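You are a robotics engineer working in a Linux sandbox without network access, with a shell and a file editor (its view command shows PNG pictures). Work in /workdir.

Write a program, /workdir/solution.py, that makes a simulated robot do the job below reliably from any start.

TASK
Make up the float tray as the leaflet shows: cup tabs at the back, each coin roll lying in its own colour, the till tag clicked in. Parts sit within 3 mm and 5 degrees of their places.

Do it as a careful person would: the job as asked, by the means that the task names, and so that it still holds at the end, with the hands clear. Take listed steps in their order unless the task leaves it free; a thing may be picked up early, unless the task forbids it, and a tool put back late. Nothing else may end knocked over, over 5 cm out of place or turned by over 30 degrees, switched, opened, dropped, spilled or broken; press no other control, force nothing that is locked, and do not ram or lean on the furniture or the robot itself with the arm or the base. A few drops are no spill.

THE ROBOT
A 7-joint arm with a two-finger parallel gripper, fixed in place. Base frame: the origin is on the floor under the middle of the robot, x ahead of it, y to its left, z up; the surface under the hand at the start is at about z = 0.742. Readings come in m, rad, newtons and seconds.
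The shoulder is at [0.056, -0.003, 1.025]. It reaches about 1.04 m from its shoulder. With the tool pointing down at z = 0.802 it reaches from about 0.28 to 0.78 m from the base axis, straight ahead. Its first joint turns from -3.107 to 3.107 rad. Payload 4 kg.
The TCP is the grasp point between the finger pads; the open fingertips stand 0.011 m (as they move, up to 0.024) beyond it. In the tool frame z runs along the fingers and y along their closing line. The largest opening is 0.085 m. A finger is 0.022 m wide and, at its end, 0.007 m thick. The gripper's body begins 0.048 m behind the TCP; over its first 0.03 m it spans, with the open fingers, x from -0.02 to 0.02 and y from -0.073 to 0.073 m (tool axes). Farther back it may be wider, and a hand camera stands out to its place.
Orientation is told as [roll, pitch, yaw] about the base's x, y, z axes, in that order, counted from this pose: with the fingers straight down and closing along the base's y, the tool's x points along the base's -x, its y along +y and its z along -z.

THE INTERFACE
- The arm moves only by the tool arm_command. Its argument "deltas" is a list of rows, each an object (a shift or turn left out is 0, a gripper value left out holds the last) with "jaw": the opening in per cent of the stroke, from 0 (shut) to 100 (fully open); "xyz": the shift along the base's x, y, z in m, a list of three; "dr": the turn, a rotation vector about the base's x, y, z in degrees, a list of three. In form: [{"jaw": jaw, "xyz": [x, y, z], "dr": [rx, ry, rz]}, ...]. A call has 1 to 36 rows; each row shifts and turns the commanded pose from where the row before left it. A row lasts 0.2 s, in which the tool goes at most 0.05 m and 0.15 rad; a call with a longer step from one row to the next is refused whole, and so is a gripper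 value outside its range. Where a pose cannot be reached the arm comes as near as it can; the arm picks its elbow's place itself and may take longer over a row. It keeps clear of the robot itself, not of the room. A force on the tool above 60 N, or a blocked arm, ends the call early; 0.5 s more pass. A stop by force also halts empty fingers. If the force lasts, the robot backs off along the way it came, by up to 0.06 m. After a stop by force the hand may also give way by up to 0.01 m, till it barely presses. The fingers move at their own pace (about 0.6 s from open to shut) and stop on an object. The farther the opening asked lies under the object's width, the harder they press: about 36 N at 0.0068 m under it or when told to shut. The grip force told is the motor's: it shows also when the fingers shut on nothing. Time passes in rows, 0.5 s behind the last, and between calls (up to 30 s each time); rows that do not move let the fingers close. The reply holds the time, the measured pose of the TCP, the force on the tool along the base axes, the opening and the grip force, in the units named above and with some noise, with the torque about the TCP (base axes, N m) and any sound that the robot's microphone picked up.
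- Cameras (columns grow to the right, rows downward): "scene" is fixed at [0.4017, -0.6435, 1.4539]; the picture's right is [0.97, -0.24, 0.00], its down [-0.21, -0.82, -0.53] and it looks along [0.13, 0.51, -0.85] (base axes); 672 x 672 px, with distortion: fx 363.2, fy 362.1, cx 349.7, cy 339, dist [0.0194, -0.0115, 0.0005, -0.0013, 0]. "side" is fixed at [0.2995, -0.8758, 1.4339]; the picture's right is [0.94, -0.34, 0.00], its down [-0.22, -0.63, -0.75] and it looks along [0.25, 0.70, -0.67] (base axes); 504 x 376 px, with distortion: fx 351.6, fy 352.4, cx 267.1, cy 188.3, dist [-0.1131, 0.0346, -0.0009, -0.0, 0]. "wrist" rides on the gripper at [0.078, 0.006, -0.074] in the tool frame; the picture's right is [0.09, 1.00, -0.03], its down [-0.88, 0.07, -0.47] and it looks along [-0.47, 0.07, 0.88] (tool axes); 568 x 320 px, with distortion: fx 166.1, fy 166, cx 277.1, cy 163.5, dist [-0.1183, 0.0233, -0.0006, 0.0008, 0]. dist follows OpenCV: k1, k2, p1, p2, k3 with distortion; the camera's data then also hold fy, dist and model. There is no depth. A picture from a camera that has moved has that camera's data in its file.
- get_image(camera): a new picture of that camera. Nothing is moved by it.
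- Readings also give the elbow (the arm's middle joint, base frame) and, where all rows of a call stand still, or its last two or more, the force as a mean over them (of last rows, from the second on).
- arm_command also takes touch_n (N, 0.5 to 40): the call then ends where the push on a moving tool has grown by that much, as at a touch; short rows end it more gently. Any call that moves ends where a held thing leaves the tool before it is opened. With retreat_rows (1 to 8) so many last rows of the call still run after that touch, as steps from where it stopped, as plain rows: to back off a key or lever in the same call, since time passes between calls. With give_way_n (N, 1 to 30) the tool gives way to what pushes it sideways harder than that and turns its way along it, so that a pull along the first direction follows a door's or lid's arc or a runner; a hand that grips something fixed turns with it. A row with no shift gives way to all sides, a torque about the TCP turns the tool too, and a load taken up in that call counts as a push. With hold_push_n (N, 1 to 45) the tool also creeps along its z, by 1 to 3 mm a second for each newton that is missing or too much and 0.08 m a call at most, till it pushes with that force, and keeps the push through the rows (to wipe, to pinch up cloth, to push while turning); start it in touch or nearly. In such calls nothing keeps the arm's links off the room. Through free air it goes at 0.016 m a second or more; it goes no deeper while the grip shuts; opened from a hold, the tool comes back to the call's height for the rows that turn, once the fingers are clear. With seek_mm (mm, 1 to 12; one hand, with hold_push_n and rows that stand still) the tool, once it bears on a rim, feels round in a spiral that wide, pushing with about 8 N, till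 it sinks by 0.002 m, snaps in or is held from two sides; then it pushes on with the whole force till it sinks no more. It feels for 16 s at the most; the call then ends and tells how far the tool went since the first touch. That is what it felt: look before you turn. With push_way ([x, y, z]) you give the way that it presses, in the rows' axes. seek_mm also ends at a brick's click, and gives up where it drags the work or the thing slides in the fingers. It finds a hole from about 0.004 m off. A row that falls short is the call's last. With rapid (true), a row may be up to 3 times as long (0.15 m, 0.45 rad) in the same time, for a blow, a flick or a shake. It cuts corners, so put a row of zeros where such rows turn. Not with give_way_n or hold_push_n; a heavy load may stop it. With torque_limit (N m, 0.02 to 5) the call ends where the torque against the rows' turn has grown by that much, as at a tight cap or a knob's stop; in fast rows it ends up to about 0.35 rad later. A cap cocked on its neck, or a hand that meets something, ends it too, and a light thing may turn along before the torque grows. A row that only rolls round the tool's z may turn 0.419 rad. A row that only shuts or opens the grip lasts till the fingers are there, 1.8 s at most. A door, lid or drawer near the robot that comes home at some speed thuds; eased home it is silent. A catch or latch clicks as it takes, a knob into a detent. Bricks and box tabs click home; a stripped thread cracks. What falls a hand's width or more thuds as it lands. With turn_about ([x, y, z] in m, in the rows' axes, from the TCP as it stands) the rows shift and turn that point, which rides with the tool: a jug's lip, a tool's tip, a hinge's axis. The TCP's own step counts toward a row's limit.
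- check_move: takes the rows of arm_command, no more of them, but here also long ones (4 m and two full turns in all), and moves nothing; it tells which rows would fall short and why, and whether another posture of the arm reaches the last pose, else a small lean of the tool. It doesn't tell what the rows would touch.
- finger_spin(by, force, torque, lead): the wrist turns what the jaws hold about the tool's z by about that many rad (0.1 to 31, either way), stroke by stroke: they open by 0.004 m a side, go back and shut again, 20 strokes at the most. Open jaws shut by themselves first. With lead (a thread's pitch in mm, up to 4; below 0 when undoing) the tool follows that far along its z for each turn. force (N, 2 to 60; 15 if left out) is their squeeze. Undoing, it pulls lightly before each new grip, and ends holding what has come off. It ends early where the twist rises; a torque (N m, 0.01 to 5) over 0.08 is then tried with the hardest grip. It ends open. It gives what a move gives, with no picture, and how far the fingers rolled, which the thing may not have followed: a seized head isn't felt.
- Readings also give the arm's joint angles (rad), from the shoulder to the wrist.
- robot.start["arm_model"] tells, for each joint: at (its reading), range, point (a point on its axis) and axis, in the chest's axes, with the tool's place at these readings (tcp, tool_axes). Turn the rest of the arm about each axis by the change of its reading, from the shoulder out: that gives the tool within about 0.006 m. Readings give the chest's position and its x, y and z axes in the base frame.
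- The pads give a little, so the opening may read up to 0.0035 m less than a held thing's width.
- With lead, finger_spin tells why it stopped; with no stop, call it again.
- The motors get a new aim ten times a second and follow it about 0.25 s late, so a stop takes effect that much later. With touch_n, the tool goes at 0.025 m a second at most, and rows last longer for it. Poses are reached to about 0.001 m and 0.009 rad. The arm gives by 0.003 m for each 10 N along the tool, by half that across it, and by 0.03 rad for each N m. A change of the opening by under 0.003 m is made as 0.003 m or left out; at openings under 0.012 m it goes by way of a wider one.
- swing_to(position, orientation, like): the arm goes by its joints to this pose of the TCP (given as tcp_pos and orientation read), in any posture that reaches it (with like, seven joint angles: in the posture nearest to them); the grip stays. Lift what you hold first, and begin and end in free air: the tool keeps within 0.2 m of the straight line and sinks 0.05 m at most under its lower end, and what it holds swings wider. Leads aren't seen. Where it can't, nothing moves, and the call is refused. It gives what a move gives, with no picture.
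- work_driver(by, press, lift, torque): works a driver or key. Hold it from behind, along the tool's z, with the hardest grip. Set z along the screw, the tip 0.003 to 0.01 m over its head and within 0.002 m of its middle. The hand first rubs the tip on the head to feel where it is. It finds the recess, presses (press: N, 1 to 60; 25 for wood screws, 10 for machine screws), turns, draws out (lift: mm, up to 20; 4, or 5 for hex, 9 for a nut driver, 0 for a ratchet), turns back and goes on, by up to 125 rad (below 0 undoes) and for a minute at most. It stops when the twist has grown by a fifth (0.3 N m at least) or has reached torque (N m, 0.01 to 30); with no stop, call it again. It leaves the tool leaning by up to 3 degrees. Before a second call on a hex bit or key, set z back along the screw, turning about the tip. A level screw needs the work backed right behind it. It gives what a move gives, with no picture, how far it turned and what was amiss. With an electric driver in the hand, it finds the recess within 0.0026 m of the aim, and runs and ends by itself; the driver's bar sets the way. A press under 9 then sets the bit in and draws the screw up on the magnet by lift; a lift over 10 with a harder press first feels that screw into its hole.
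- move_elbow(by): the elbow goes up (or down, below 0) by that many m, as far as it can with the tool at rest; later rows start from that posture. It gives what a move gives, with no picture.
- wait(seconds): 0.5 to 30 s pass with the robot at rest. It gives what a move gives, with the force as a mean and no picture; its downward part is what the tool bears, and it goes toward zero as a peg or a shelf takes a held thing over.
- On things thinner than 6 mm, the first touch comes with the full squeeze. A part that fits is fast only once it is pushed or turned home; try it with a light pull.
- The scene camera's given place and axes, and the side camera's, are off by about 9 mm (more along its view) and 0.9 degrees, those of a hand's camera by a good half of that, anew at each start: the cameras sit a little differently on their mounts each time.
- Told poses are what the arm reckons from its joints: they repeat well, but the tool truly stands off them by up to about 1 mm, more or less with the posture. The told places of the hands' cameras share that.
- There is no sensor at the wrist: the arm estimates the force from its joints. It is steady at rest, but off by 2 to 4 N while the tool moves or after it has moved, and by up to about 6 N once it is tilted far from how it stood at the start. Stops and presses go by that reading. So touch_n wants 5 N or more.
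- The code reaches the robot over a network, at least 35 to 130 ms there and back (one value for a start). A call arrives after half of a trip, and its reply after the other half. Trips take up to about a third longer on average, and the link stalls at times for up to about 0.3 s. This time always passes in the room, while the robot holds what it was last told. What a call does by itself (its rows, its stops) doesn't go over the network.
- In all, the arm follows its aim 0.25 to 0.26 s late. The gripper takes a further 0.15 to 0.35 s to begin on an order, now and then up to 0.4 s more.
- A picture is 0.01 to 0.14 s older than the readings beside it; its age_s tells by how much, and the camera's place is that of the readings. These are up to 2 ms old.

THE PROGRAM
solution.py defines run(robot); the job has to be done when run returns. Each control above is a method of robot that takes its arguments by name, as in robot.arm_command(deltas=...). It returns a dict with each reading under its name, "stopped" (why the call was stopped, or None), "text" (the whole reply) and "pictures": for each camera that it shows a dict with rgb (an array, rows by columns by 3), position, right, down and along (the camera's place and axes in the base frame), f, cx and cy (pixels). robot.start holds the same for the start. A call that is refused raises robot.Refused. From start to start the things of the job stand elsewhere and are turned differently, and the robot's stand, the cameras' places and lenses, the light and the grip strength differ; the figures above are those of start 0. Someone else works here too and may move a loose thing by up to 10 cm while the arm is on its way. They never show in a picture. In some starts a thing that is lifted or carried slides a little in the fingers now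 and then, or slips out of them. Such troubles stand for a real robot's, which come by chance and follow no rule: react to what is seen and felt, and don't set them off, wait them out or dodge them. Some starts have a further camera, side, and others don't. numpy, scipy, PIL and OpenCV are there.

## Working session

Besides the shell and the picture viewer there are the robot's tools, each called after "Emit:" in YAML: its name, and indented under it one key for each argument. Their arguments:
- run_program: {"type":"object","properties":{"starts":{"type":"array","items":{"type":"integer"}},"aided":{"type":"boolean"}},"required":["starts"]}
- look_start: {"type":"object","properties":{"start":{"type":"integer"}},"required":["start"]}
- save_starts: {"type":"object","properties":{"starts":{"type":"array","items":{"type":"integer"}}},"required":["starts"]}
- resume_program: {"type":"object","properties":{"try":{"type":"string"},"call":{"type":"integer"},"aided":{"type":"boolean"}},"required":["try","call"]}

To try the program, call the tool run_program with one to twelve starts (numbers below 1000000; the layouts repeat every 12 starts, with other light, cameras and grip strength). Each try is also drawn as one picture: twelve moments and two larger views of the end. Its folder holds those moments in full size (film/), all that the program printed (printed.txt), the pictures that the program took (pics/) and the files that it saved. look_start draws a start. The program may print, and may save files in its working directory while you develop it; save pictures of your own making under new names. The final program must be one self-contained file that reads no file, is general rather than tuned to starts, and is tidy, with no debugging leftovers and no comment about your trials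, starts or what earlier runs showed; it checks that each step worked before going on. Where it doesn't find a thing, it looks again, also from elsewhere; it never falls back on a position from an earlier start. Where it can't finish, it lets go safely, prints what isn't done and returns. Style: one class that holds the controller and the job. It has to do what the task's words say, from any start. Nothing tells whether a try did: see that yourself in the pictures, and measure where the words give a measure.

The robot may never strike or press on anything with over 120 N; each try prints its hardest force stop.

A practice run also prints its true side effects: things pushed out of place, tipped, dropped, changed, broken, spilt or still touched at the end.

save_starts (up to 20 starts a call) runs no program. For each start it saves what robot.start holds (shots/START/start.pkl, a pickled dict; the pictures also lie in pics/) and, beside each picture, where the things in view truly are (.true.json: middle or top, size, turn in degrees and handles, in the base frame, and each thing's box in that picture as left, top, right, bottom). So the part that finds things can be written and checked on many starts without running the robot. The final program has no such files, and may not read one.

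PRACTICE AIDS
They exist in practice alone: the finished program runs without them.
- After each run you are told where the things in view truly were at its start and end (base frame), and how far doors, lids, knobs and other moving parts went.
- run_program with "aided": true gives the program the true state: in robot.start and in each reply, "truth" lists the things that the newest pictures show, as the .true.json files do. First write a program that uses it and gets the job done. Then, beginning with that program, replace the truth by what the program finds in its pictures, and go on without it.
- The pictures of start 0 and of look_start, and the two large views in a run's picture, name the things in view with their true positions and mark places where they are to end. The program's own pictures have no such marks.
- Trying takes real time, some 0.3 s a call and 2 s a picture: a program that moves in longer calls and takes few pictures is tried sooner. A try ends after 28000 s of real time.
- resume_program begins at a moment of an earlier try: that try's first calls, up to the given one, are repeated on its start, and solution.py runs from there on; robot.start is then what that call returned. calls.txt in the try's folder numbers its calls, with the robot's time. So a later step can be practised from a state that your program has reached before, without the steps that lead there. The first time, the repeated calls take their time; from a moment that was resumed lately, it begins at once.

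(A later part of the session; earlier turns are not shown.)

Emit:
run_program:
  starts: [9,6,12,2]

```text
start 9: the program ran to its end; ended at 954 s after 564 calls; force stops 0; side effects: none; picture: runs/013_start9/film.png
truly, at the start (base frame, m): float tray middle [0.562, -0.128, 0.759], turned -104.0 degrees; two pound coin cup middle [0.544, 0.197, 0.762], turned -87.0 degrees; two pound coin roll middle [0.771, 0.138, 0.759], turned 88.0 degrees; one pound coin cup middle [0.444, 0.134, 0.762], turned -91.0 degrees; one pound coin roll middle [0.77, 0.09, 0.755], turned -92.0 degrees; fifty pence coin cup middle [0.679, 0.185, 0.762], turned -111.0 degrees; fifty pence coin roll middle [0.777, 0.326, 0.758], turned -92.0 degrees; twenty pence coin cup middle [0.655, 0.29, 0.762], turned 106.0 degrees; twenty pence coin roll middle [0.773, 0.185, 0.754], turned 88.0 degrees; ten pence coin cup middle [0.508, 0.327, 0.762], turned -64.0 degrees; ten pence coin roll middle [0.775, 0.279, 0.756], turned -92.0 degrees; two pence coin cup middle [0.638, 0.113, 0.762], turned 77.0 degrees; two pence coin roll middle [0.774, 0.232, 0.757], turned 88.0 degrees; five pound note bundle middle [0.435, -0.481, 0.778], turned -8.0 degrees; ten pound note bundle middle [0.456, -0.336, 0.78], turned -8.0 degrees; twenty pound note bundle middle [0.424, -0.554, 0.783], turned -8.0 degrees
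truly, at the end (base frame, m): float tray middle [0.562, -0.128, 0.759], turned -104.0 degrees; two pound coin cup middle [0.64, -0.02, 0.767], turned -104.0 degrees; two pound coin roll middle [0.642, -0.02, 0.76], turned 75.0 degrees; one pound coin cup middle [0.626, -0.082, 0.767], turned -104.0 degrees; one pound coin roll middle [0.626, -0.083, 0.758], turned -104.0 degrees; fifty pence coin cup middle [0.611, -0.145, 0.767], turned -104.0 degrees; fifty pence coin roll middle [0.609, -0.145, 0.76], turned -103.0 degrees; twenty pence coin cup middle [0.557, 0.002, 0.767], turned -104.0 degrees; twenty pence coin roll middle [0.558, 0.0, 0.757], turned 76.0 degrees; ten pence coin cup middle [0.542, -0.061, 0.767], turned -104.0 degrees; ten pence coin roll middle [0.543, -0.062, 0.758], turned -104.0 degrees; two pence coin cup middle [0.527, -0.124, 0.767], turned -104.0 degrees; two pence coin roll middle [0.527, -0.124, 0.759], turned 78.0 degrees; five pound note bundle middle [0.558, -0.181, 0.775], turned -14.0 degrees; ten pound note bundle middle [0.55, -0.209, 0.777], turned -14.0 degrees; twenty pound note bundle middle [0.544, -0.24, 0.779], turned -14.0 degrees
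The float tray is made up.

start 6: the program ran to its end; ended at 909 s after 542 calls; force stops 0; side effects: none; picture: runs/013_start6/film.png
truly, at the start (base frame, m): float tray middle [0.549, -0.011, 0.773], turned -81.0 degrees; two pound coin cup middle [0.587, 0.39, 0.776], turned -71.0 degrees; two pound coin roll middle [0.716, 0.338, 0.772], turned 82.0 degrees; one pound coin cup middle [0.579, 0.217, 0.776], turned -78.0 degrees; one pound coin roll middle [0.702, 0.186, 0.769], turned -97.0 degrees; fifty pence coin cup middle [0.35, 0.349, 0.776], turned 144.0 degrees; fifty pence coin roll middle [0.742, 0.436, 0.772], turned 81.0 degrees; twenty pence coin cup middle [0.483, 0.308, 0.776], turned -92.0 degrees; twenty pence coin roll middle [0.708, 0.289, 0.768], turned 81.0 degrees; ten pence coin cup middle [0.614, 0.31, 0.776], turned 98.0 degrees; ten pence coin roll middle [0.726, 0.387, 0.77], turned -98.0 degrees; two pence coin cup middle [0.464, 0.208, 0.776], turned -76.0 degrees; two pence coin roll middle [0.7, 0.237, 0.771], turned 81.0 degrees; five pound note bundle middle [0.521, -0.379, 0.793], turned -13.0 degrees; ten pound note bundle middle [0.554, -0.232, 0.795], turned -13.0 degrees; twenty pound note bundle middle [0.504, -0.453, 0.797], turned -13.0 degrees
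truly, at the end (base frame, m): float tray middle [0.549, -0.011, 0.773], turned -81.0 degrees; two pound coin cup middle [0.581, 0.123, 0.781], turned -81.0 degrees; two pound coin roll middle [0.58, 0.122, 0.774], turned 100.0 degrees; one pound coin cup middle [0.591, 0.058, 0.781], turned -81.0 degrees; one pound coin roll middle [0.589, 0.058, 0.771], turned -80.0 degrees; fifty pence coin cup middle [0.602, -0.007, 0.781], turned -81.0 degrees; fifty pence coin roll middle [0.601, -0.008, 0.773], turned 99.0 degrees; twenty pence coin cup middle [0.494, 0.109, 0.781], turned -81.0 degrees; twenty pence coin roll middle [0.493, 0.11, 0.77], turned 101.0 degrees; ten pence coin cup middle [0.504, 0.045, 0.781], turned -81.0 degrees; ten pence coin roll middle [0.503, 0.043, 0.772], turned -80.0 degrees; two pence coin cup middle [0.515, -0.022, 0.781], turned -81.0 degrees; two pence coin roll middle [0.515, -0.02, 0.773], turned 99.0 degrees; five pound note bundle middle [0.566, -0.062, 0.789], turned 9.0 degrees; ten pound note bundle middle [0.57, -0.092, 0.792], turned 9.0 degrees; twenty pound note bundle middle [0.576, -0.124, 0.794], turned 9.0 degrees
The float tray is made up.

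start 12: the program ran to its end; ended at 1145 s after 644 calls; force stops 0; side effects: none; picture: runs/013_start12/film.png
truly, at the start (base frame, m): float tray middle [0.55, -0.121, 0.765], turned -111.0 degrees; two pound coin cup middle [0.704, 0.3, 0.767], turned 92.0 degrees; two pound coin roll middle [0.774, 0.026, 0.765], turned -100.0 degrees; one pound coin cup middle [0.485, 0.114, 0.767], turned -83.0 degrees; one pound coin roll middle [0.764, -0.021, 0.762], turned -100.0 degrees; fifty pence coin cup middle [0.677, 0.089, 0.767], turned 86.0 degrees; fifty pence coin roll middle [0.805, 0.215, 0.764], turned 80.0 degrees; twenty pence coin cup middle [0.691, 0.17, 0.767], turned -91.0 degrees; twenty pence coin roll middle [0.781, 0.074, 0.761], turned 80.0 degrees; ten pence coin cup middle [0.47, 0.209, 0.767], turned -71.0 degrees; ten pence coin roll middle [0.797, 0.168, 0.762], turned -100.0 degrees; two pence coin cup middle [0.531, 0.343, 0.767], turned -113.0 degrees; two pence coin roll middle [0.79, 0.12, 0.763], turned -100.0 degrees; five pound note bundle middle [0.425, -0.487, 0.783], turned -11.0 degrees; ten pound note bundle middle [0.452, -0.346, 0.785], turned -11.0 degrees; twenty pound note bundle middle [0.412, -0.557, 0.787], turned -11.0 degrees
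truly, at the end (base frame, m): float tray middle [0.55, -0.121, 0.765], turned -111.0 degrees; two pound coin cup middle [0.64, -0.024, 0.773], turned -111.0 degrees; two pound coin roll middle [0.64, -0.025, 0.766], turned -111.0 degrees; one pound coin cup middle [0.618, -0.083, 0.773], turned -111.0 degrees; one pound coin roll middle [0.617, -0.085, 0.763], turned -110.0 degrees; fifty pence coin cup middle [0.595, -0.142, 0.773], turned -112.0 degrees; fifty pence coin roll middle [0.595, -0.145, 0.765], turned 69.0 degrees; twenty pence coin cup middle [0.562, 0.006, 0.773], turned -111.0 degrees; twenty pence coin roll middle [0.562, 0.003, 0.762], turned 69.0 degrees; ten pence coin cup middle [0.54, -0.053, 0.773], turned -111.0 degrees; ten pence coin roll middle [0.539, -0.054, 0.763], turned -111.0 degrees; two pence coin cup middle [0.516, -0.112, 0.773], turned -111.0 degrees; two pence coin roll middle [0.516, -0.113, 0.764], turned -112.0 degrees; five pound note bundle middle [0.539, -0.17, 0.78], turned -21.0 degrees; ten pound note bundle middle [0.529, -0.197, 0.782], turned -21.0 degrees; twenty pound note bundle middle [0.517, -0.226, 0.784], turned -21.0 degrees
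The float tray is made up.

start 2: the program ran to its end; ended at 1146 s after 670 calls; force stops 0; side effects: none; picture: runs/013_start2/film.png
truly, at the start (base frame, m): float tray middle [0.57, -0.156, 0.76], turned -105.0 degrees; two pound coin cup middle [0.705, 0.178, 0.762], turned -97.0 degrees; two pound coin roll middle [0.789, 0.119, 0.76], turned -102.0 degrees; one pound coin cup middle [0.662, 0.058, 0.762], turned -114.0 degrees; one pound coin roll middle [0.761, -0.021, 0.756], turned -102.0 degrees; fifty pence coin cup middle [0.557, 0.077, 0.762], turned -116.0 degrees; fifty pence coin roll middle [0.809, 0.212, 0.759], turned -102.0 degrees; twenty pence coin cup middle [0.536, 0.289, 0.762], turned -76.0 degrees; twenty pence coin roll middle [0.78, 0.073, 0.755], turned -102.0 degrees; ten pence coin cup middle [0.694, 0.275, 0.762], turned -95.0 degrees; ten pence coin roll middle [0.799, 0.166, 0.757], turned -102.0 degrees; two pence coin cup middle [0.468, 0.116, 0.762], turned -117.0 degrees; two pence coin roll middle [0.77, 0.026, 0.758], turned -102.0 degrees; five pound note bundle middle [0.476, -0.505, 0.779], turned -16.0 degrees; ten pound note bundle middle [0.517, -0.361, 0.781], turned -16.0 degrees; twenty pound note bundle middle [0.455, -0.577, 0.783], turned -16.0 degrees
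truly, at the end (base frame, m): float tray middle [0.57, -0.156, 0.76], turned -105.0 degrees; two pound coin cup middle [0.653, -0.047, 0.768], turned -105.0 degrees; two pound coin roll middle [0.653, -0.047, 0.76], turned -105.0 degrees; one pound coin cup middle [0.636, -0.111, 0.768], turned -105.0 degrees; one pound coin roll middle [0.635, -0.111, 0.758], turned -106.0 degrees; fifty pence coin cup middle [0.618, -0.175, 0.768], turned -105.0 degrees; fifty pence coin roll middle [0.618, -0.173, 0.76], turned -106.0 degrees; twenty pence coin cup middle [0.569, -0.024, 0.768], turned -106.0 degrees; twenty pence coin roll middle [0.568, -0.025, 0.757], turned -105.0 degrees; ten pence coin cup middle [0.551, -0.088, 0.768], turned -105.0 degrees; ten pence coin roll middle [0.552, -0.086, 0.758], turned -106.0 degrees; two pence coin cup middle [0.534, -0.152, 0.768], turned -105.0 degrees; two pence coin roll middle [0.534, -0.15, 0.759], turned -107.0 degrees; five pound note bundle middle [0.565, -0.209, 0.776], turned -15.0 degrees; ten pound note bundle middle [0.557, -0.239, 0.778], turned -15.0 degrees; twenty pound note bundle middle [0.549, -0.27, 0.78], turned -15.0 degrees
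The float tray is made up.
```

```bash
cd /workdir && ls && wc -l main.py && cat mk.sh && cat dev.py
```

```text
base.py
brief.sh
chroma.py
dev.py
edit1.py
edit2.py
ex1.py
ex2.py
fcup.py
ftray.py
fx.py
jt.py
lm.py
main.py
main_v1.py
main_v2a.py
mk.sh
mkres.py
mo.py
mont.py
offl.py
ov.py
p5.pkl
picmap.py
pics
q.py
replay.py
res.py
rp
runs
shots
solution.py
start0
t1.py
t2.py
t3.py
tab.py
tail.txt
tband.py
tedge.py
tloc.py
tplan.py
tspot.py
ttag.py
v
vis.py
1497 main.py
cat main.py dev.py $@ > solution.py && python3 -c "import solution"


# ======== DEV WRAPPER ========
import pickle as _pk, time as _tm, traceback as _tb
_LOG = []; _REC = []; _ST = dict(depth=0, pic=0, call=0, t=0, ov={}, views={})
def _f(a):
    if isinstance(a, np.ndarray) and a.shape == (4, 4):
        b = a @ DOWN if a[2, 2] < -0.3 else a
        e = Rotation.from_matrix(b[:3, :3]).as_euler('xyz', degrees=True)
        return '<%.1f %.1f %.1f|%.1f %.1f %.1f>' % (*a[:3, 3] * 1000, *e)
    if isinstance(a, np.ndarray): return np.array2string(a, precision=4, suppress_small=True, max_line_width=300) if a.size < 16 else 'arr'
    if isinstance(a, Record): return getattr(a, 'name', None) or ('v%s' % a.n if hasattr(a, 'n') else 'v%s' % getattr(a.view, 'n', '?') if hasattr(a, 'view') else '{' + ' '.join(k + '=' + _f(v) for k, v in vars(a).items()) + '}')
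    if isinstance(a, (list, tuple)): return '[' + ' '.join(map(_f, a[:8])) + ']'
    if isinstance(a, (float, np.floating)): return '%.4g' % a
    return str(a)
def _log(s): _LOG.append('%4d %6.1f ' % (_ST['call'], _ST['t']) + ' ' * _ST['depth'] + s)
class _Robot:
    def __init__(s, r): s._r = r; s.start = r.start; s.Refused = r.Refused; _REC.append(('start', {}, r.start))
    def __getattr__(s, name):
        def call(**kw):
            rep = getattr(s._r, name)(**kw); _ST['call'] += 1; _ST['t'] = rep.get('t', _ST['t'])
            _REC.append((name, kw, {**rep, 'pictures': {c: {k: v for k, v in p.items() if k != 'rgb'} for c, p in rep['pictures'].items()}}))
            g = {k: v for k, v in kw.items() if k != 'deltas'}
            known = ('t', 'tcp_pos', 'orientation', 'contact_force', 'wrist_torque', 'gripper_width', 'grip_force', 'joint angles', 'elbow', 'chest position', 'chest axes', "joints allow a turn about the tool's z of", 'taken')
            extra = [l for l in rep['text'].split('\n') if l.split(':')[0] not in known]
            if name != 'get_image' and (g or extra or rep['stopped'] or len(kw.get('deltas', [])) == 1):
                _log('* %s %s p=%s F=%s w=%s g=%s %s' % (name[:5], _f(list(g.values())), rep.get('tcp_pos'), rep.get('contact_force'), rep.get('gripper_width'), rep.get('grip_force'), ('!! ' + ' / '.join(extra)) if extra else ''))
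            return rep
        return call
def _save(self): _ST['views'][_ST['call']] = _pk.dumps({k: v for k, v in vars(self).items() if k in ('told_mount', 'mount_error', 'table', 'table_colour', 'unit', 'tray', 'table_edge')} | dict(done=[p.name for p in self.parts if p.done], ps=[{k: getattr(p, k) for k in ('pose', 'home', 'loose')} for p in self.parts]))
def _wrap(cls, name):
    fn = getattr(cls, name)
    def w(self, *a, **k):
        _ST['depth'] += 1
        try: r = fn(self, *a, **k)
        except FloatTrayJob.Slipped:
            _log('SLIPPED in %s(%s) %s' % (name, ' '.join(map(_f, a)), _f(getattr(a[0], 'pose', '')) if a else '')); _save(self); raise
        finally: _ST['depth'] -= 1
        if name in ('look', 'look_fixed'):
            if r is not None: r.n = _ST['call']
            return r
        d = self.__dict__.pop('debug', None)
        if name == 'recognise' and r is not None:
            for v in a[1]: _ST['ov'].setdefault(v.n, {})['rec'] = (outline(v.lens, a[0].solids, inverse(v.camera) @ r[0] @ zoom(self.unit), 5)[1], None)
        _log('%s(%s) -> %s %s' % (name, ' '.join(map(_f, a)), _f(r), '' if d is None else 'DBG ' + _f(d)))
        if name in ('fit', 'calibrate', 'pick', 'survey', 'work_on', 'locate'): _save(self)
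        if name == 'calibrate': _log('CAL tray %s unit %.4f mount %s f %.0f' % (_f(self.tray), self.unit * 1000, _f(self.mount_error), self.lens.f[0]))
        return r
    setattr(cls, name, w)
_QUIET = 'Slipped __init__ note go settle travel jaws hand_mask look_down sight silhouette scan goal_of pattern part_sight grasp_of holds placing_pose run free_level keep_elbow_up surroundings weigh votes_at propose agreement at_rest polish right_way_up usual_grips other_grips strain obstacles misfit near_seat rests make_up_tray slot_dividers take_stock'.split()
for _n, _v in list(vars(FloatTrayJob).items()):
    if callable(_v) and _n not in _QUIET + globals().get('_MORE', []): _wrap(FloatTrayJob, _n)
_align = align
def align(sights, spread, reaches):
    r = _align(sights, spread, reaches)
    if list(reaches) == [5, 3, 2] and len(sights) > 1: return r
    _log('  align %s x=%s share=%.2f n=%d' % (_f(sights), np.array2string(r[0] * 1000, precision=1, suppress_small=True, max_line_width=300), r[1], r[2]))
    for s in sights:
        if hasattr(s.view, 'n'):
            _ST['ov'].setdefault(s.view.n, {})[(len(s.solids), len(s.solids[0]), round(float(np.ptp(s.solids[0][:, 0]))))] = (outline(s.view.lens, s.solids, s.place(r[0]), 5)[1], find_edges(s, s.place(r[0]), 2)[1])
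    return r
def run(robot):
    rb = _Robot(robot)
    if '_STATE' in globals():
        st = rb.wait(seconds=0.5); rb.start = {**st, 'pictures': rb.get_image(camera='wrist')['pictures']}
    job = FloatTrayJob(rb); _ST['job'] = job
    if '_STATE' in globals():
        st = _pk.loads(_STATE); done = st.pop('done'); [vars(p).update(q) for p, q in zip(job.parts, st.pop('ps', []))]; vars(job).update(st)
        for p in job.parts: p.done = p.name in done
    try: globals().get('_experiment', FloatTrayJob.run)(job)
    except Exception: _log(_tb.format_exc()); print(_tb.format_exc()[-600:])
    _log('cpu %.0f' % _tm.process_time())
    open('log.txt', 'w').write('\n'.join(_LOG) + '\n')
    _pk.dump(_ST['ov'], open('ov.pkl', 'wb')); _pk.dump(_ST['views'], open('state.pkl', 'wb'))
    if type(robot).__name__ != 'Replay': _pk.dump(_REC, open('rec.pkl', 'wb'))
```

```bash
cd /workdir && sed -n 1,520p main.py
```

```text
"""Makes up the float tray in the leaflet's order: dividers, note bundles, cups, coin rolls, till tag.

Things are found by colour in the hand camera's pictures and then placed exactly by fitting their outlines.
Poses are 4x4 matrices. Shapes are given in nominal millimetres; the kit's true scale is measured on the tray.
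The tray's x runs to its back, its y to its left; a cup's x runs to its tab, the tag's x away from its label.
"""
from contextlib import suppress
from itertools import combinations_with_replacement, cycle, product
from types import SimpleNamespace as Record

import cv2
import numpy as np
from scipy import ndimage
from scipy.spatial.transform import Rotation

MM = 0.001
TABLE_ABOUT = 0.742
TABLE_TINT = np.array([0.93, 1.0, 0.92], np.float32)
FINGERTIP = 0.024
WIDE_OPEN = 0.085
SHOULDER = np.array([0.06, 0.0, 1.025])
UPPER_ARM, FOREARM, HAND_LENGTH = 0.421, 0.314, 0.31
WRIST_REACH = 0.724
DOWN = np.diag([-1.0, 1.0, -1.0, 1.0])
WORK_AREA = (0.24, 0.90, -0.70, 0.66)
SURVEY = [(0.60, -0.05, 0.36), (0.58, -0.36, 0.33), (0.40, -0.48, 0.32), (0.38, 0.25, 0.30), (0.55, 0.36, 0.32),
          (0.67, 0.18, 0.32)]
# views round a spot: x, y, height, lean
RING = [(0, 0, 0.30, 0.3), (0.01, 0.15, 0.24, 0.3), (-0.13, 0, 0.22, 0.6), (0.01, -0.15, 0.24, 0.3), (0.11, 0, 0.25, 0)]

# lowest hue, highest hue, least saturation
COLOURS = {
    "purple": (248, 295, 0.25), "red": (-13, 12, 0.35), "yellow": (34, 62, 0.42),
    "green": (95, 160, 0.25), "blue": (203, 245, 0.30), "orange": (12, 34, 0.50),
    "teal": (158, 203, 0.20), "brown": (10, 38, 0.30), "violet": (245, 295, 0.20),
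    "pink": (-45, -5, 0.17), "wood": (2, 42, 0.17),
}
# red and blue less green, as shares of the brightness
TINTS = {
    "white": (0.0, -0.01), "table": (-0.075, -0.08), "cream": (0.04, -0.13), "pale teal": (-0.07, -0.07),
    "pale brown": (0.11, -0.13), "pale violet": (0.06, 0.045), "pale pink": (0.155, -0.02),
}


# ---------------------------------------------------------------- geometry

def shift(x=0.0, y=0.0, z=0.0):
    pose = np.eye(4)
    pose[:3, 3] = x, y, z
    return pose


def turn(x=0.0, y=0.0, z=0.0):
    pose = np.eye(4)
    pose[:3, :3] = cv2.Rodrigues(np.array([x, y, z], float))[0]
    return pose


def nudge(six):
    return shift(*six[:3]) @ turn(*six[3:6])


def zoom(factor):
    return np.diag([factor, factor, factor, 1.0])


def inverse(pose):
    return np.linalg.inv(pose)


def apply(pose, points):
    return np.asarray(points) @ pose[:3, :3].T + pose[:3, 3]


def rotvec(pose):
    return Rotation.from_matrix(pose[:3, :3]).as_rotvec()


def heading(pose):
    return np.arctan2(pose[1, 0], pose[0, 0])


def bearing(pose):
    return np.arctan2(pose[1, 3] - SHOULDER[1], pose[0, 3] - SHOULDER[0])


def distance(a, b):
    return np.linalg.norm((a - b)[:2, 3])


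def at_height(pose, z):
    return shift(z=z - pose[2, 3]) @ pose


def split_tool(pose):
    """A tool pose as x, y, z, two tilts and a yaw that is unwound to lie in the last joint's range."""
    axis = np.cross([0, 0, -1], pose[:3, 2])
    tilt = axis * np.arccos(np.clip(-pose[2, 2], -1, 1)) / max(np.linalg.norm(axis), 1e-9)
    yaw = heading(turn(*-tilt) @ pose @ DOWN)
    return np.array([*pose[:3, 3], *tilt[:2], bearing(pose) + (yaw - bearing(pose)) % (2 * np.pi)])


def join_tool(six):
    return shift(*six[:3]) @ turn(*six[3:5]) @ turn(z=six[5]) @ DOWN


def pulled_in(pose, least, most):
    """The pose, moved towards the shoulder or away from it till its distance lies in this range."""
    out = (pose[:3, 3] - SHOULDER) * [1, 1, 0]
    return shift(*out * (np.clip(np.linalg.norm(out), least, most) / np.linalg.norm(out) - 1)) @ pose


def path(a, b, shares):
    """Tool poses on the way from a to b, which is straight but for a bend round the robot's base."""
    start, end = split_tool(a), split_tool(b)
    least = min(0.42, *(distance(pose, shift(*SHOULDER)) for pose in (a, b)))
    return [pulled_in(join_tool(start + (end - start) * share), least, np.inf) for share in shares]


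def wrist_twist(pose):
    """How far the last joint stands from the middle of its range at this tool pose."""
    return abs(split_tool(pose)[5] - bearing(pose) - np.pi)


def wrist_bend(pose):
    """How much more steeply than the forearm the tool points down; the wrist is singular at zero."""
    wrist = apply(pose, [0, 0, -HAND_LENGTH]) - SHOULDER
    span, out = np.linalg.norm(wrist), wrist[:2] / np.linalg.norm(wrist[:2])
    dip = np.arccos(np.clip((FOREARM ** 2 + span ** 2 - UPPER_ARM ** 2) / (2 * FOREARM * span), -1, 1))
    return np.arcsin(wrist[2] / span) - dip - np.arctan2(pose[2, 2], pose[:2, 2] @ out)


def within_reach(pose):
    """Whether the arm gets there with its elbow up and ahead of the shoulder."""
    wrist = apply(pose, [0, 0, -HAND_LENGTH]) - SHOULDER
    return 0.27 < np.linalg.norm(wrist) < WRIST_REACH and np.linalg.norm(wrist - [0, 0, UPPER_ARM]) > FOREARM + 0.02


def lean_to_reach(pose):
    """The tool pose, leant outward or inward about its TCP as far as the arm needs."""
    axis = np.array([np.sin(bearing(pose)), -np.cos(bearing(pose)), 0])
    leant = (pose @ turn(*pose[:3, :3].T @ axis * angle) for angle in sorted(np.arange(-20, 40) * 0.02, key=abs))
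    return next(filter(within_reach, leant), pose)


def box(x0, x1, y0, y1, z0, z1):
    return np.array([[x, y, z] for x in (x0, x1) for y in (y0, y1) for z in (z0, z1)], float)


def slab(length, width, z0, z1):
    return box(-length / 2, length / 2, -width / 2, width / 2, z0, z1)


def rounded(length, width, z, radius=4.5):
    angle = np.radians([0, 30, 60, 90])
    corner = np.stack([length / 2 + radius * (np.cos(angle) - 1), width / 2 + radius * (np.sin(angle) - 1),
                       np.full(4, z)], 1)
    return np.concatenate([corner * [i, j, 1] for i in (-1, 1) for j in (-1, 1)])


def cylinder(length, diameter):
    angle = np.linspace(0, 2 * np.pi, 32, endpoint=False)
    return np.array([[x, diameter / 2 * np.cos(a), diameter / 2 * (1 + np.sin(a))]
                     for x in (-length / 2, length / 2) for a in angle])


def entry(origin, directions, corners):
    """How far along each ray the upright box round these corners begins; infinite where the ray misses it."""
    with np.errstate(divide="ignore", invalid="ignore"):
        a, b = (corners.min(0) - origin) / directions, (corners.max(0) - origin) / directions
    near = np.maximum(np.minimum(a, b).max(-1), 0)
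    return np.where(near < np.maximum(a, b).min(-1), near, np.inf)


def blocks(pose, solids, unit=1.0, looks=("table",)):
    """The boxes round these solids, each as its middle pose and its half sizes."""
    return [Record(pose=pose @ shift(*(solid.min(0) + solid.max(0)) / 2 * unit), half=np.ptp(solid, axis=0) / 2 * unit,
                   looks=looks) for solid in solids]


def gap(first, second):
    """The least room between two groups of blocks, by their separating axes; below zero where they overlap."""
    a, b = np.broadcast_arrays(np.array([[each.pose[:3].T] for each in first]), [each.pose[:3].T for each in second])
    sides = np.concatenate([a[..., :3, :], b[..., :3, :]], 2)
    halves = np.concatenate(np.broadcast_arrays([[each.half] for each in first], [each.half for each in second]), 2)
    axes = np.concatenate([sides, np.cross(a[..., :3, None, :], b[..., None, :3, :]).reshape(*a.shape[:2], 9, 3)], 2) + 1e-9
    axes /= np.linalg.norm(axes, axis=-1, keepdims=True)
    apart = abs(axes @ (a - b)[..., 3, :, None]) - abs(axes @ sides.swapaxes(2, 3)) @ halves[..., None]
    return apart.max(2).min()


def fingertip(opening):
    """How far beyond the TCP the fingers end at this opening."""
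    return np.sqrt(0.0575 ** 2 - (opening / 2 - 0.0057) ** 2) - 0.033


def gripper(opening):
    """Boxes round the fingertips, the fingers, their knuckles and the palm, in the tool's frame."""
    half, tip = opening / 2, fingertip(opening)
    side = [box(-0.011, 0.011, half, half + 0.007, tip - 0.006, tip),
            box(-0.011, 0.011, half, half + 0.012, tip - 0.044, tip - 0.006),
            box(-0.019, 0.019, half, half + 0.033, tip - 0.07, tip - 0.043)]
    return side + [piece * [1, -1, 1] for piece in side] + [slab(0.04, 0.12, -0.078, -0.048)]


def hand(tool, opening):
    """The gripper, its camera and the wrist as blocks."""
    return blocks(tool, gripper(opening) + [box(0, 0.10, -0.025, 0.035, -0.11, -0.055), slab(0.1, 0.1, -0.36, -0.078)])


CLOSING = {"x": turn(z=np.pi / 2), "y": np.eye(4), "z": turn(x=np.pi / 2)}
FACES = [turn(x * np.pi / 2, y * np.pi / 2) for x, y in ((0, 0), (1, 0), (0, 1), (-1, 0), (0, -1), (2, 0))]
LEANS = sorted({k * angle for angle in (*np.arange(0, 0.6, 0.04), 0.6, 0.7, 0.8, 0.9) for k in (1, -1)}, key=abs)


# ---------------------------------------------------------------- the kit

TRAY = [box(-83.5, 83.5, -34.4, 151.5, 0, 24), box(-83.5, 83.5, -151.5, -34.4, 0, 45),
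        box(-98.5, -83.5, 35.3, 78.7, 0, 21.5)]
TRAY_FLOOR = 4.8
SLOTS = [-64, -93, -122]
TRAY_WALLS = [slab(167, 303, 0, TRAY_FLOOR), TRAY[2],
              *(box(x, x + 2.5, -34.4, 151.5, 0, 24) for x in (-83.5, -1.25, 81)),
              *(box(x, x + 2.5, -151.5, -34.4, 0, 45) for x in (-83.5, 81)),
              *(slab(167, 2.5, 0, 24 if y > 0 else 45) + [0, y, 0] for y in (150.25, 88, 26, -35.65, -150.25)),
              *(slab(7, 7, 0, 40) + [x, y, 0] for x in (-77.5, 77.5) for y in SLOTS)]
CELLS = {"purple": (41, 119), "red": (41, 57), "yellow": (41, -5),
         "green": (-41, 119), "blue": (-41, 57), "orange": (-41, -5)}
LABELS = [slab(26, 38, 5, 5.01) + [x, y, 0] for x, y in CELLS.values()]
CUP_RIM = TRAY_FLOOR + 32
CUP_TAB = box(34.5, 38.5, -19, 19, 31, 50)
CUP_WALLS = [CUP_TAB, slab(72, 51, 0, 2.5), *(slab(3, 55, 0, 32) + [x, 0, 0] for x in (-36.5, 36.5)),
             *(slab(75, 2.5, 0, 32) + [0, y, 0] for y in (-27, 27)),
             *(slab(72, 6, 0, 10) + [0, y, 0] for y in (-23, 23))]
# length, height, place in the tray
BUNDLES = {"teal": (125, 65, -49.9), "brown": (132, 69, -78.5), "violet": (139, 73, -107.5), "pink": (130, 68, -136.2)}
# length, diameter
ROLLS = {"purple": (50, 28.4), "red": (56, 23.4), "yellow": (53, 27.3),
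         "green": (51, 21.4), "blue": (55, 24.5), "orange": (51, 25.9)}


def kit():
    """The parts in the leaflet's order.

    solids: convex pieces of the outline; walls: pieces that the fingers must miss; stand: the wood that the part
    comes in, with its foot at the height seat; goal: its place in the tray; loose: whether it may now lie in any way.
    A handle is where the fingers go, the axis along which they close and the width that they grip; only by the
    first handle can the part be set in the tray.
    """
    def part(kind, name, colour, looks, solids, **fields):
        corners = np.concatenate(solids)
        usual = dict(walls=solids, corners=corners, size=np.ptp(corners, axis=0), stand=None, seat=8, two_way=True,
                     plate=kind in ("divider", "bundle"), pose=None, home=None, loose=False, done=False)
        return Record(kind=kind, name=name, colour=colour, looks=looks, solids=solids, **{**usual, **fields})

    def edges(height):
        return [((x, 0, height / 2), "z", height) for x in (0, 40, -40)]

    rack = slab(90, 40, 0, 26)
    parts = [part("divider", f"divider {i + 1}", None, ("white", "cream", "pale pink", "pale violet"), [slab(159, 3, 0, 46)],
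                  stand=rack, goal=(0, y, TRAY_FLOOR), handles=[((0, 0, 35.5), "y", 3), *edges(46)])
             for i, y in enumerate(SLOTS)]
    parts += [part("bundle", f"{colour} bundle", colour, (colour, f"pale {colour}", "cream"), [slab(length, 14, 0, top)],
                   stand=rack, goal=(0, y, TRAY_FLOOR), handles=[((0, 0, top - 14.5), "y", 14), *edges(top)])
              for colour, (length, top, y) in BUNDLES.items()]
    cup = [np.concatenate([rounded(72.5, 51.5, 0), rounded(77, 57, 32)]), CUP_TAB]
    cup_handles = [((36.5, 0, 35), "x", 4), ((0, 0, 18), "y", 56), ((0, 27, 24), "y", 2.5), ((0, -27, 24), "y", 2.5),
                   ((-36.5, 0, 24), "x", 3), ((0, 22, 16), "z", 32), ((0, -22, 16), "z", 32)]
    parts += [part("cup", f"{colour} cup", colour, (colour,), cup, walls=CUP_WALLS, seat=0, two_way=False,
                   goal=(*cell, TRAY_FLOOR), handles=cup_handles)
              for colour, cell in CELLS.items()]
    parts += [part("roll", f"{colour} roll", colour, (colour,), [cylinder(length, width)],
                   stand=slab(44, 47, 0, 9), goal=(*CELLS[colour], TRAY_FLOOR + 2.5),
                   handles=[((0, 0, width / 2 - 4), "y", width), *(((x, 0, width / 2), "y", width) for x in (0, 15, -15)),
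                            ((0, 0, width / 2 + 5), "x", length)])
              for colour, (length, width) in ROLLS.items()]
    parts.append(part("tag", "till tag", None, ("white", "label"), [slab(8, 36, 0, 48)], stand=slab(44, 60, 0, 22),
                      goal=(-91.3, 57, 5.5), handles=[((0, 0, 33), "y", 36), ((0, 0, 30), "y", 36), ((0, 0, 30), "x", 8)]))
    return parts


# ---------------------------------------------------------------- pictures

def distort(lens, flat):
    k1, k2, p1, p2, k3 = lens.dist
    x, y = flat[..., 0], flat[..., 1]
    r2 = x * x + y * y
    k = 1 + r2 * (k1 + r2 * (k2 + r2 * k3))
    return np.stack([x * k + 2 * p1 * x * y + p2 * (r2 + 2 * x * x),
                     y * k + p1 * (r2 + 2 * y * y) + 2 * p2 * x * y], -1)


def flatten(points):
    return np.clip(points[..., :2] / np.maximum(points[..., 2:], 1e-3), -50, 50)


def project(lens, points):
    """Pixels of points that are given in the camera's frame."""
    return distort(lens, flatten(points)) * lens.f + lens.centre


def make_lens(picture):
    rows, columns = picture["rgb"].shape[:2]
    lens = Record(f=np.array([picture["f"], picture.get("fy", picture["f"])]),
                  centre=np.array([picture["cx"], picture["cy"]]) - 0.5,
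                  dist=np.array(picture.get("dist", np.zeros(5)), float))
    seen = (np.stack(np.meshgrid(np.arange(columns), np.arange(rows)), -1) - lens.centre) / lens.f
    flat = seen.copy()
    for _ in range(30):
        flat = np.clip(flat + 0.4 * (seen - distort(lens, flat)), -4, 4)
    lens.rays = np.concatenate([flat, np.ones_like(flat[..., :1])], -1).astype(np.float32)
    lens.sharp = np.zeros((rows, columns), bool)
    lens.sharp[3:-3, 3:-3] = np.linalg.norm(flat[3:-3, 3:-3], axis=-1) < 1.7
    return lens


def camera_pose(picture):
    pose = shift(*picture["position"])
    pose[:3, :3] = Rotation.from_matrix(np.array([picture["right"], picture["down"], picture["along"]]).T).as_matrix()
    return pose


def tool_pose(reply):
    pose = shift(*reply["tcp_pos"])
    pose[:3, :3] = Rotation.from_euler("xyz", reply["orientation"]).as_matrix()
    return pose @ DOWN


def sample(image, pixels, mode=cv2.INTER_LINEAR):
    grid = np.clip(pixels, -9, 9000).astype(np.float32)
    values = cv2.remap(np.asarray(image, np.float32), grid.reshape(len(grid), -1, 2), None, mode)
    return values.reshape(grid.shape[:-1])


def coloured(view, colour):
    if colour == "black":
        return (view.val < 0.5) & (view.sat * view.val < 0.12)
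    if colour == "label":
        return grow(~grow((abs(view.hue - 160) > 28) | (view.sat < 0.13 * view.val + 0.04) | (view.val < 0.25), 1), 3)
    if colour in TINTS:
        return (np.linalg.norm(view.tint - np.float32(TINTS[colour]), axis=2) < 0.055) & (view.val > 0.42)
    low, high, saturation = COLOURS[colour]
    return ((view.hue - low) % 360 < high - low) & (view.sat > saturation) & (view.sat * view.val > 0.08)


def resembles(view, colours):
    """Where any of these colours shows, with print and seams filled in."""
    return ~grow(~grow(np.any([coloured(view, colour) for colour in colours], 0), 2), 2)


def purity(view, colour):
    """How much of this colour each pixel has; it falls off steeply at the edge of such a thing."""
    off = np.radians(view.hue - np.mean(COLOURS[colour][:2]))
    return (view.sat * view.val * np.maximum(np.cos(off) - 1.2 * abs(np.sin(off)), -0.3)).astype(np.float32)


def bare(view):
    return (view.val > 0.5) & (view.sat < 0.22)


def grow(mask, pixels):
    return cv2.dilate(mask.astype(np.uint8), np.ones((2 * pixels + 1,) * 2, np.uint8)) > 0


def outline(lens, solids, to_camera, step=2.5):
    """Points along the outline of a group of convex solids, their pixels and the outward normals there."""
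    pieces, hulls = [], []
    for number, solid in enumerate(solids):
        seen = apply(to_camera, solid)
        ring = cv2.convexHull(flatten(seen).astype(np.float32), returnPoints=False)[:, 0]
        hulls.append(flatten(seen)[ring])
        way = seen / np.linalg.norm(seen, axis=1, keepdims=True)
        for i, j in zip(ring, np.roll(ring, -1)):
            count = max(1, int(np.linalg.norm(way[i] - way[j]) * lens.f[0] / step))
            along = solid[j] - solid[i]
            pieces.append((solid[i] + (np.arange(count)[:, None] + 0.5) / count * along,
                           np.tile(along, (count, 1)), np.full(count, number)))
    points, along, owner = (np.concatenate(each) for each in zip(*pieces))
    flat = flatten(apply(to_camera, points))
    keep = np.ones(len(points), bool)
    for number, hull in enumerate(hulls):
        side = np.roll(hull, -1, 0) - hull
        side /= np.linalg.norm(side, axis=1, keepdims=True) + 1e-12
        arm = flat[:, None] - hull
        inside = (side[:, 0] * arm[..., 1] - side[:, 1] * arm[..., 0]).min(1) > -1 / lens.f[0]
        keep &= ~inside | (owner == number)
    pixels = project(lens, apply(to_camera, points))
    tangent = project(lens, apply(to_camera, points + 1e-3 * along)) - pixels
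    tangent /= np.linalg.norm(tangent, axis=1, keepdims=True) + 1e-12
    return points[keep], pixels[keep], (tangent[:, ::-1] * [1, -1])[keep]


def find_edges(sight, to_camera, reach):
    """Where the contrast falls most steeply within reach of each unhidden outline point."""
    view = sight.view
    points, pixels, normals = outline(view.lens, sight.solids, to_camera)
    clear = view.clear & ~getattr(sight, "hidden", np.False_)
    shown = sample(clear, pixels) > 0.99 if len(pixels) else np.zeros(0, bool)
    if hasattr(view, "depth") and len(pixels):
        shown &= apply(to_camera, points)[:, 2] < sample(view.depth, pixels, cv2.INTER_NEAREST) + 0.006
    points, pixels, normals = points[shown], pixels[shown], normals[shown]
    if not len(points):
        return points, pixels, normals, 0
    steps = np.arange(-reach - 1, reach + 1.01, 0.5)
    lines = pixels[:, None] + steps[:, None] * normals[:, None]
    aside = (normals[:, ::-1] * [-1, 1])[:, None]
    profile = sum(sample(sight.contrast, lines + k * aside, cv2.INTER_CUBIC) for k in (-1, 0, 1)) / 3
    fall = cv2.GaussianBlur(profile[:, :-2] - profile[:, 2:], (5, 1), 1.0)
    best = (fall[:, 1:-1] * np.exp(-0.4 * (steps[2:-2] / reach) ** 2)).argmax(1) + 1
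    before, peak, after = (fall[np.arange(len(best)), best + k] for k in (-1, 0, 1))
    offset = steps[best + 1] + 0.25 * np.clip((before - after) / np.minimum(before - 2 * peak + after, -1e-9), -2, 2)
    found = pixels + offset[:, None] * normals
    good = (peak >= np.maximum(before, after)) & (peak > max(0.018, 0.25 * np.percentile(peak, 75)))
    good &= sample(clear, found) > 0.99
    if sight.ground is not None:
        good &= sample(sight.ground, found + 3 * normals) > 0.5
    return points[good], found[good], normals[good], len(points)


def align(sights, spread, reaches):
    """Fits outlines to pictures.

    Each sight's place(x) maps its solids into its camera; spread is how far each x may be expected to go.
    Returns x, the share of the unhidden outline that lies on an edge, and the number of such points.
    """
    spread = np.array(spread, float)
    count = len(spread)
    state = np.zeros(count + len(sights))
    hits = shown = 0
    for reach in reaches:
        edges = [find_edges(sight, sight.place(state[:count] * spread), reach) for sight in sights]
        shown = sum(edge[3] for edge in edges)

        def misses(x):
            return np.concatenate([((project(sight.view.lens, apply(sight.place(x * spread), points)) - found)
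                                    * normals).sum(1) for sight, (points, found, normals, _) in zip(sights, edges)])

        miss = misses(state[:count])
        if len(miss) < 6:
            return state[:count] * spread, 0.0, 0
        slopes = np.array([(misses(state[:count] + 1e-3 * unit) - miss) * 1e3 for unit in np.eye(count)]).T
        # blur moves the edges of each sight in or out by a fraction of a pixel
        blur = 0.25 * np.repeat(np.eye(len(sights)), [len(edge[0]) for edge in edges], 0)
        miss, slopes = miss + blur @ state[count:], np.hstack([slopes, blur])
        step = np.zeros(len(state))
        for k in range(10):
            weight = 1 / (1 + ((miss + slopes @ step) / max(0.5, reach / (1 + k))) ** 2)
            step = -np.linalg.solve(slopes.T @ (slopes * weight[:, None]) + np.eye(len(state)),
                                    slopes.T @ (weight * miss) + state)
        state += step
        hits = int((abs(miss + slopes @ step) < 1.0).sum())
    return state[:count] * spread, hits / max(shown, 1), hits


def from_above(view, image, z, area, cell):
    """The image as it would lie on the level z, with zeros where it is hidden."""
    x, y = np.meshgrid(np.arange(area[0], area[1], cell), np.arange(area[2], area[3], cell), indexing="ij")
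    points = apply(inverse(view.camera), np.stack([x, y, np.full_like(x, z)], -1))
    return sample(image * view.clear, project(view.lens, points))


def match(layers, area, cell, angles):
    """The best place and heading for a pattern.

    Each layer is a map and its patches (x0, x1, y0, y1, weight); a patch counts by the map's mean over it.
    """
    half = int(max(np.hypot(max(-p[0], p[1]), max(-p[2], p[3])) for _, patches in layers for p in patches) / cell) + 1
    x, y = np.mgrid[-half:half + 1, -half:half + 1] * cell
    best = (-np.inf, None)
    for angle in angles:
        u, v = x * np.cos(angle) + y * np.sin(angle), y * np.cos(angle) - x * np.sin(angle)
        score = 0
        for chart, patches in layers:
            kernel = 0
            for x0, x1, y0, y1, weight in patches:
                cover = np.clip(np.minimum(np.minimum(u - x0, x1 - u), np.minimum(v - y0, y1 - v)) / cell + 0.5, 0, 1)
                kernel = kernel + weight * cover / cover.sum()
            score = score + cv2.filter2D(chart, -1, kernel.astype(np.float32), borderType=cv2.BORDER_CONSTANT)
        i, j = np.unravel_index(score.argmax(), score.shape)
        if score[i, j] > best[0]:
            best = (float(score[i, j]), shift(area[0] + i * cell, area[2] + j * cell) @ turn(z=angle))
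    return best


def island(length, width, gap, rim):
    """Patches for a rectangle that stands out from what is round it."""
    a, b = length / 2, width / 2
    return [(-a, a, -b, b, 1.0), (a + gap, a + gap + rim, -b, b, -0.2), (-a - gap - rim, -a - gap, -b, b, -0.2),
            (-a, a, b + gap, b + gap + rim, -0.2), (-a, a, -b - gap - rim, -b - gap, -0.2)]


def around(pose, radius):
    return pose[0, 3] - radius, pose[0, 3] + radius, pose[1, 3] - radius, pose[1, 3] + radius


class FloatTrayJob:
    """The controller and the job."""

    class Slipped(Exception):
        """The held part has left the fingers."""

    def __init__(self, robot):
        self.robot = robot
        self.reply = robot.start
        self.tool = tool_pose(robot.start)
        self.aim = self.tool.copy()
        picture = robot.start["pictures"]["wrist"]
        self.lens = make_lens(picture)
        self.told_mount = inverse(self.tool) @ camera_pose(picture)
        self.mount_error = np.eye(4)
        self.hand_masks = {}
        self.table = TABLE_ABOUT
        self.table_colour = None
        self.unit = MM
        self.tray = None
        self.overview = []
        self.sidesteps = cycle((0, 0.04, -0.04))
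        self.parts = kit()
        self.table_edge = None
        self.clicked = False
```

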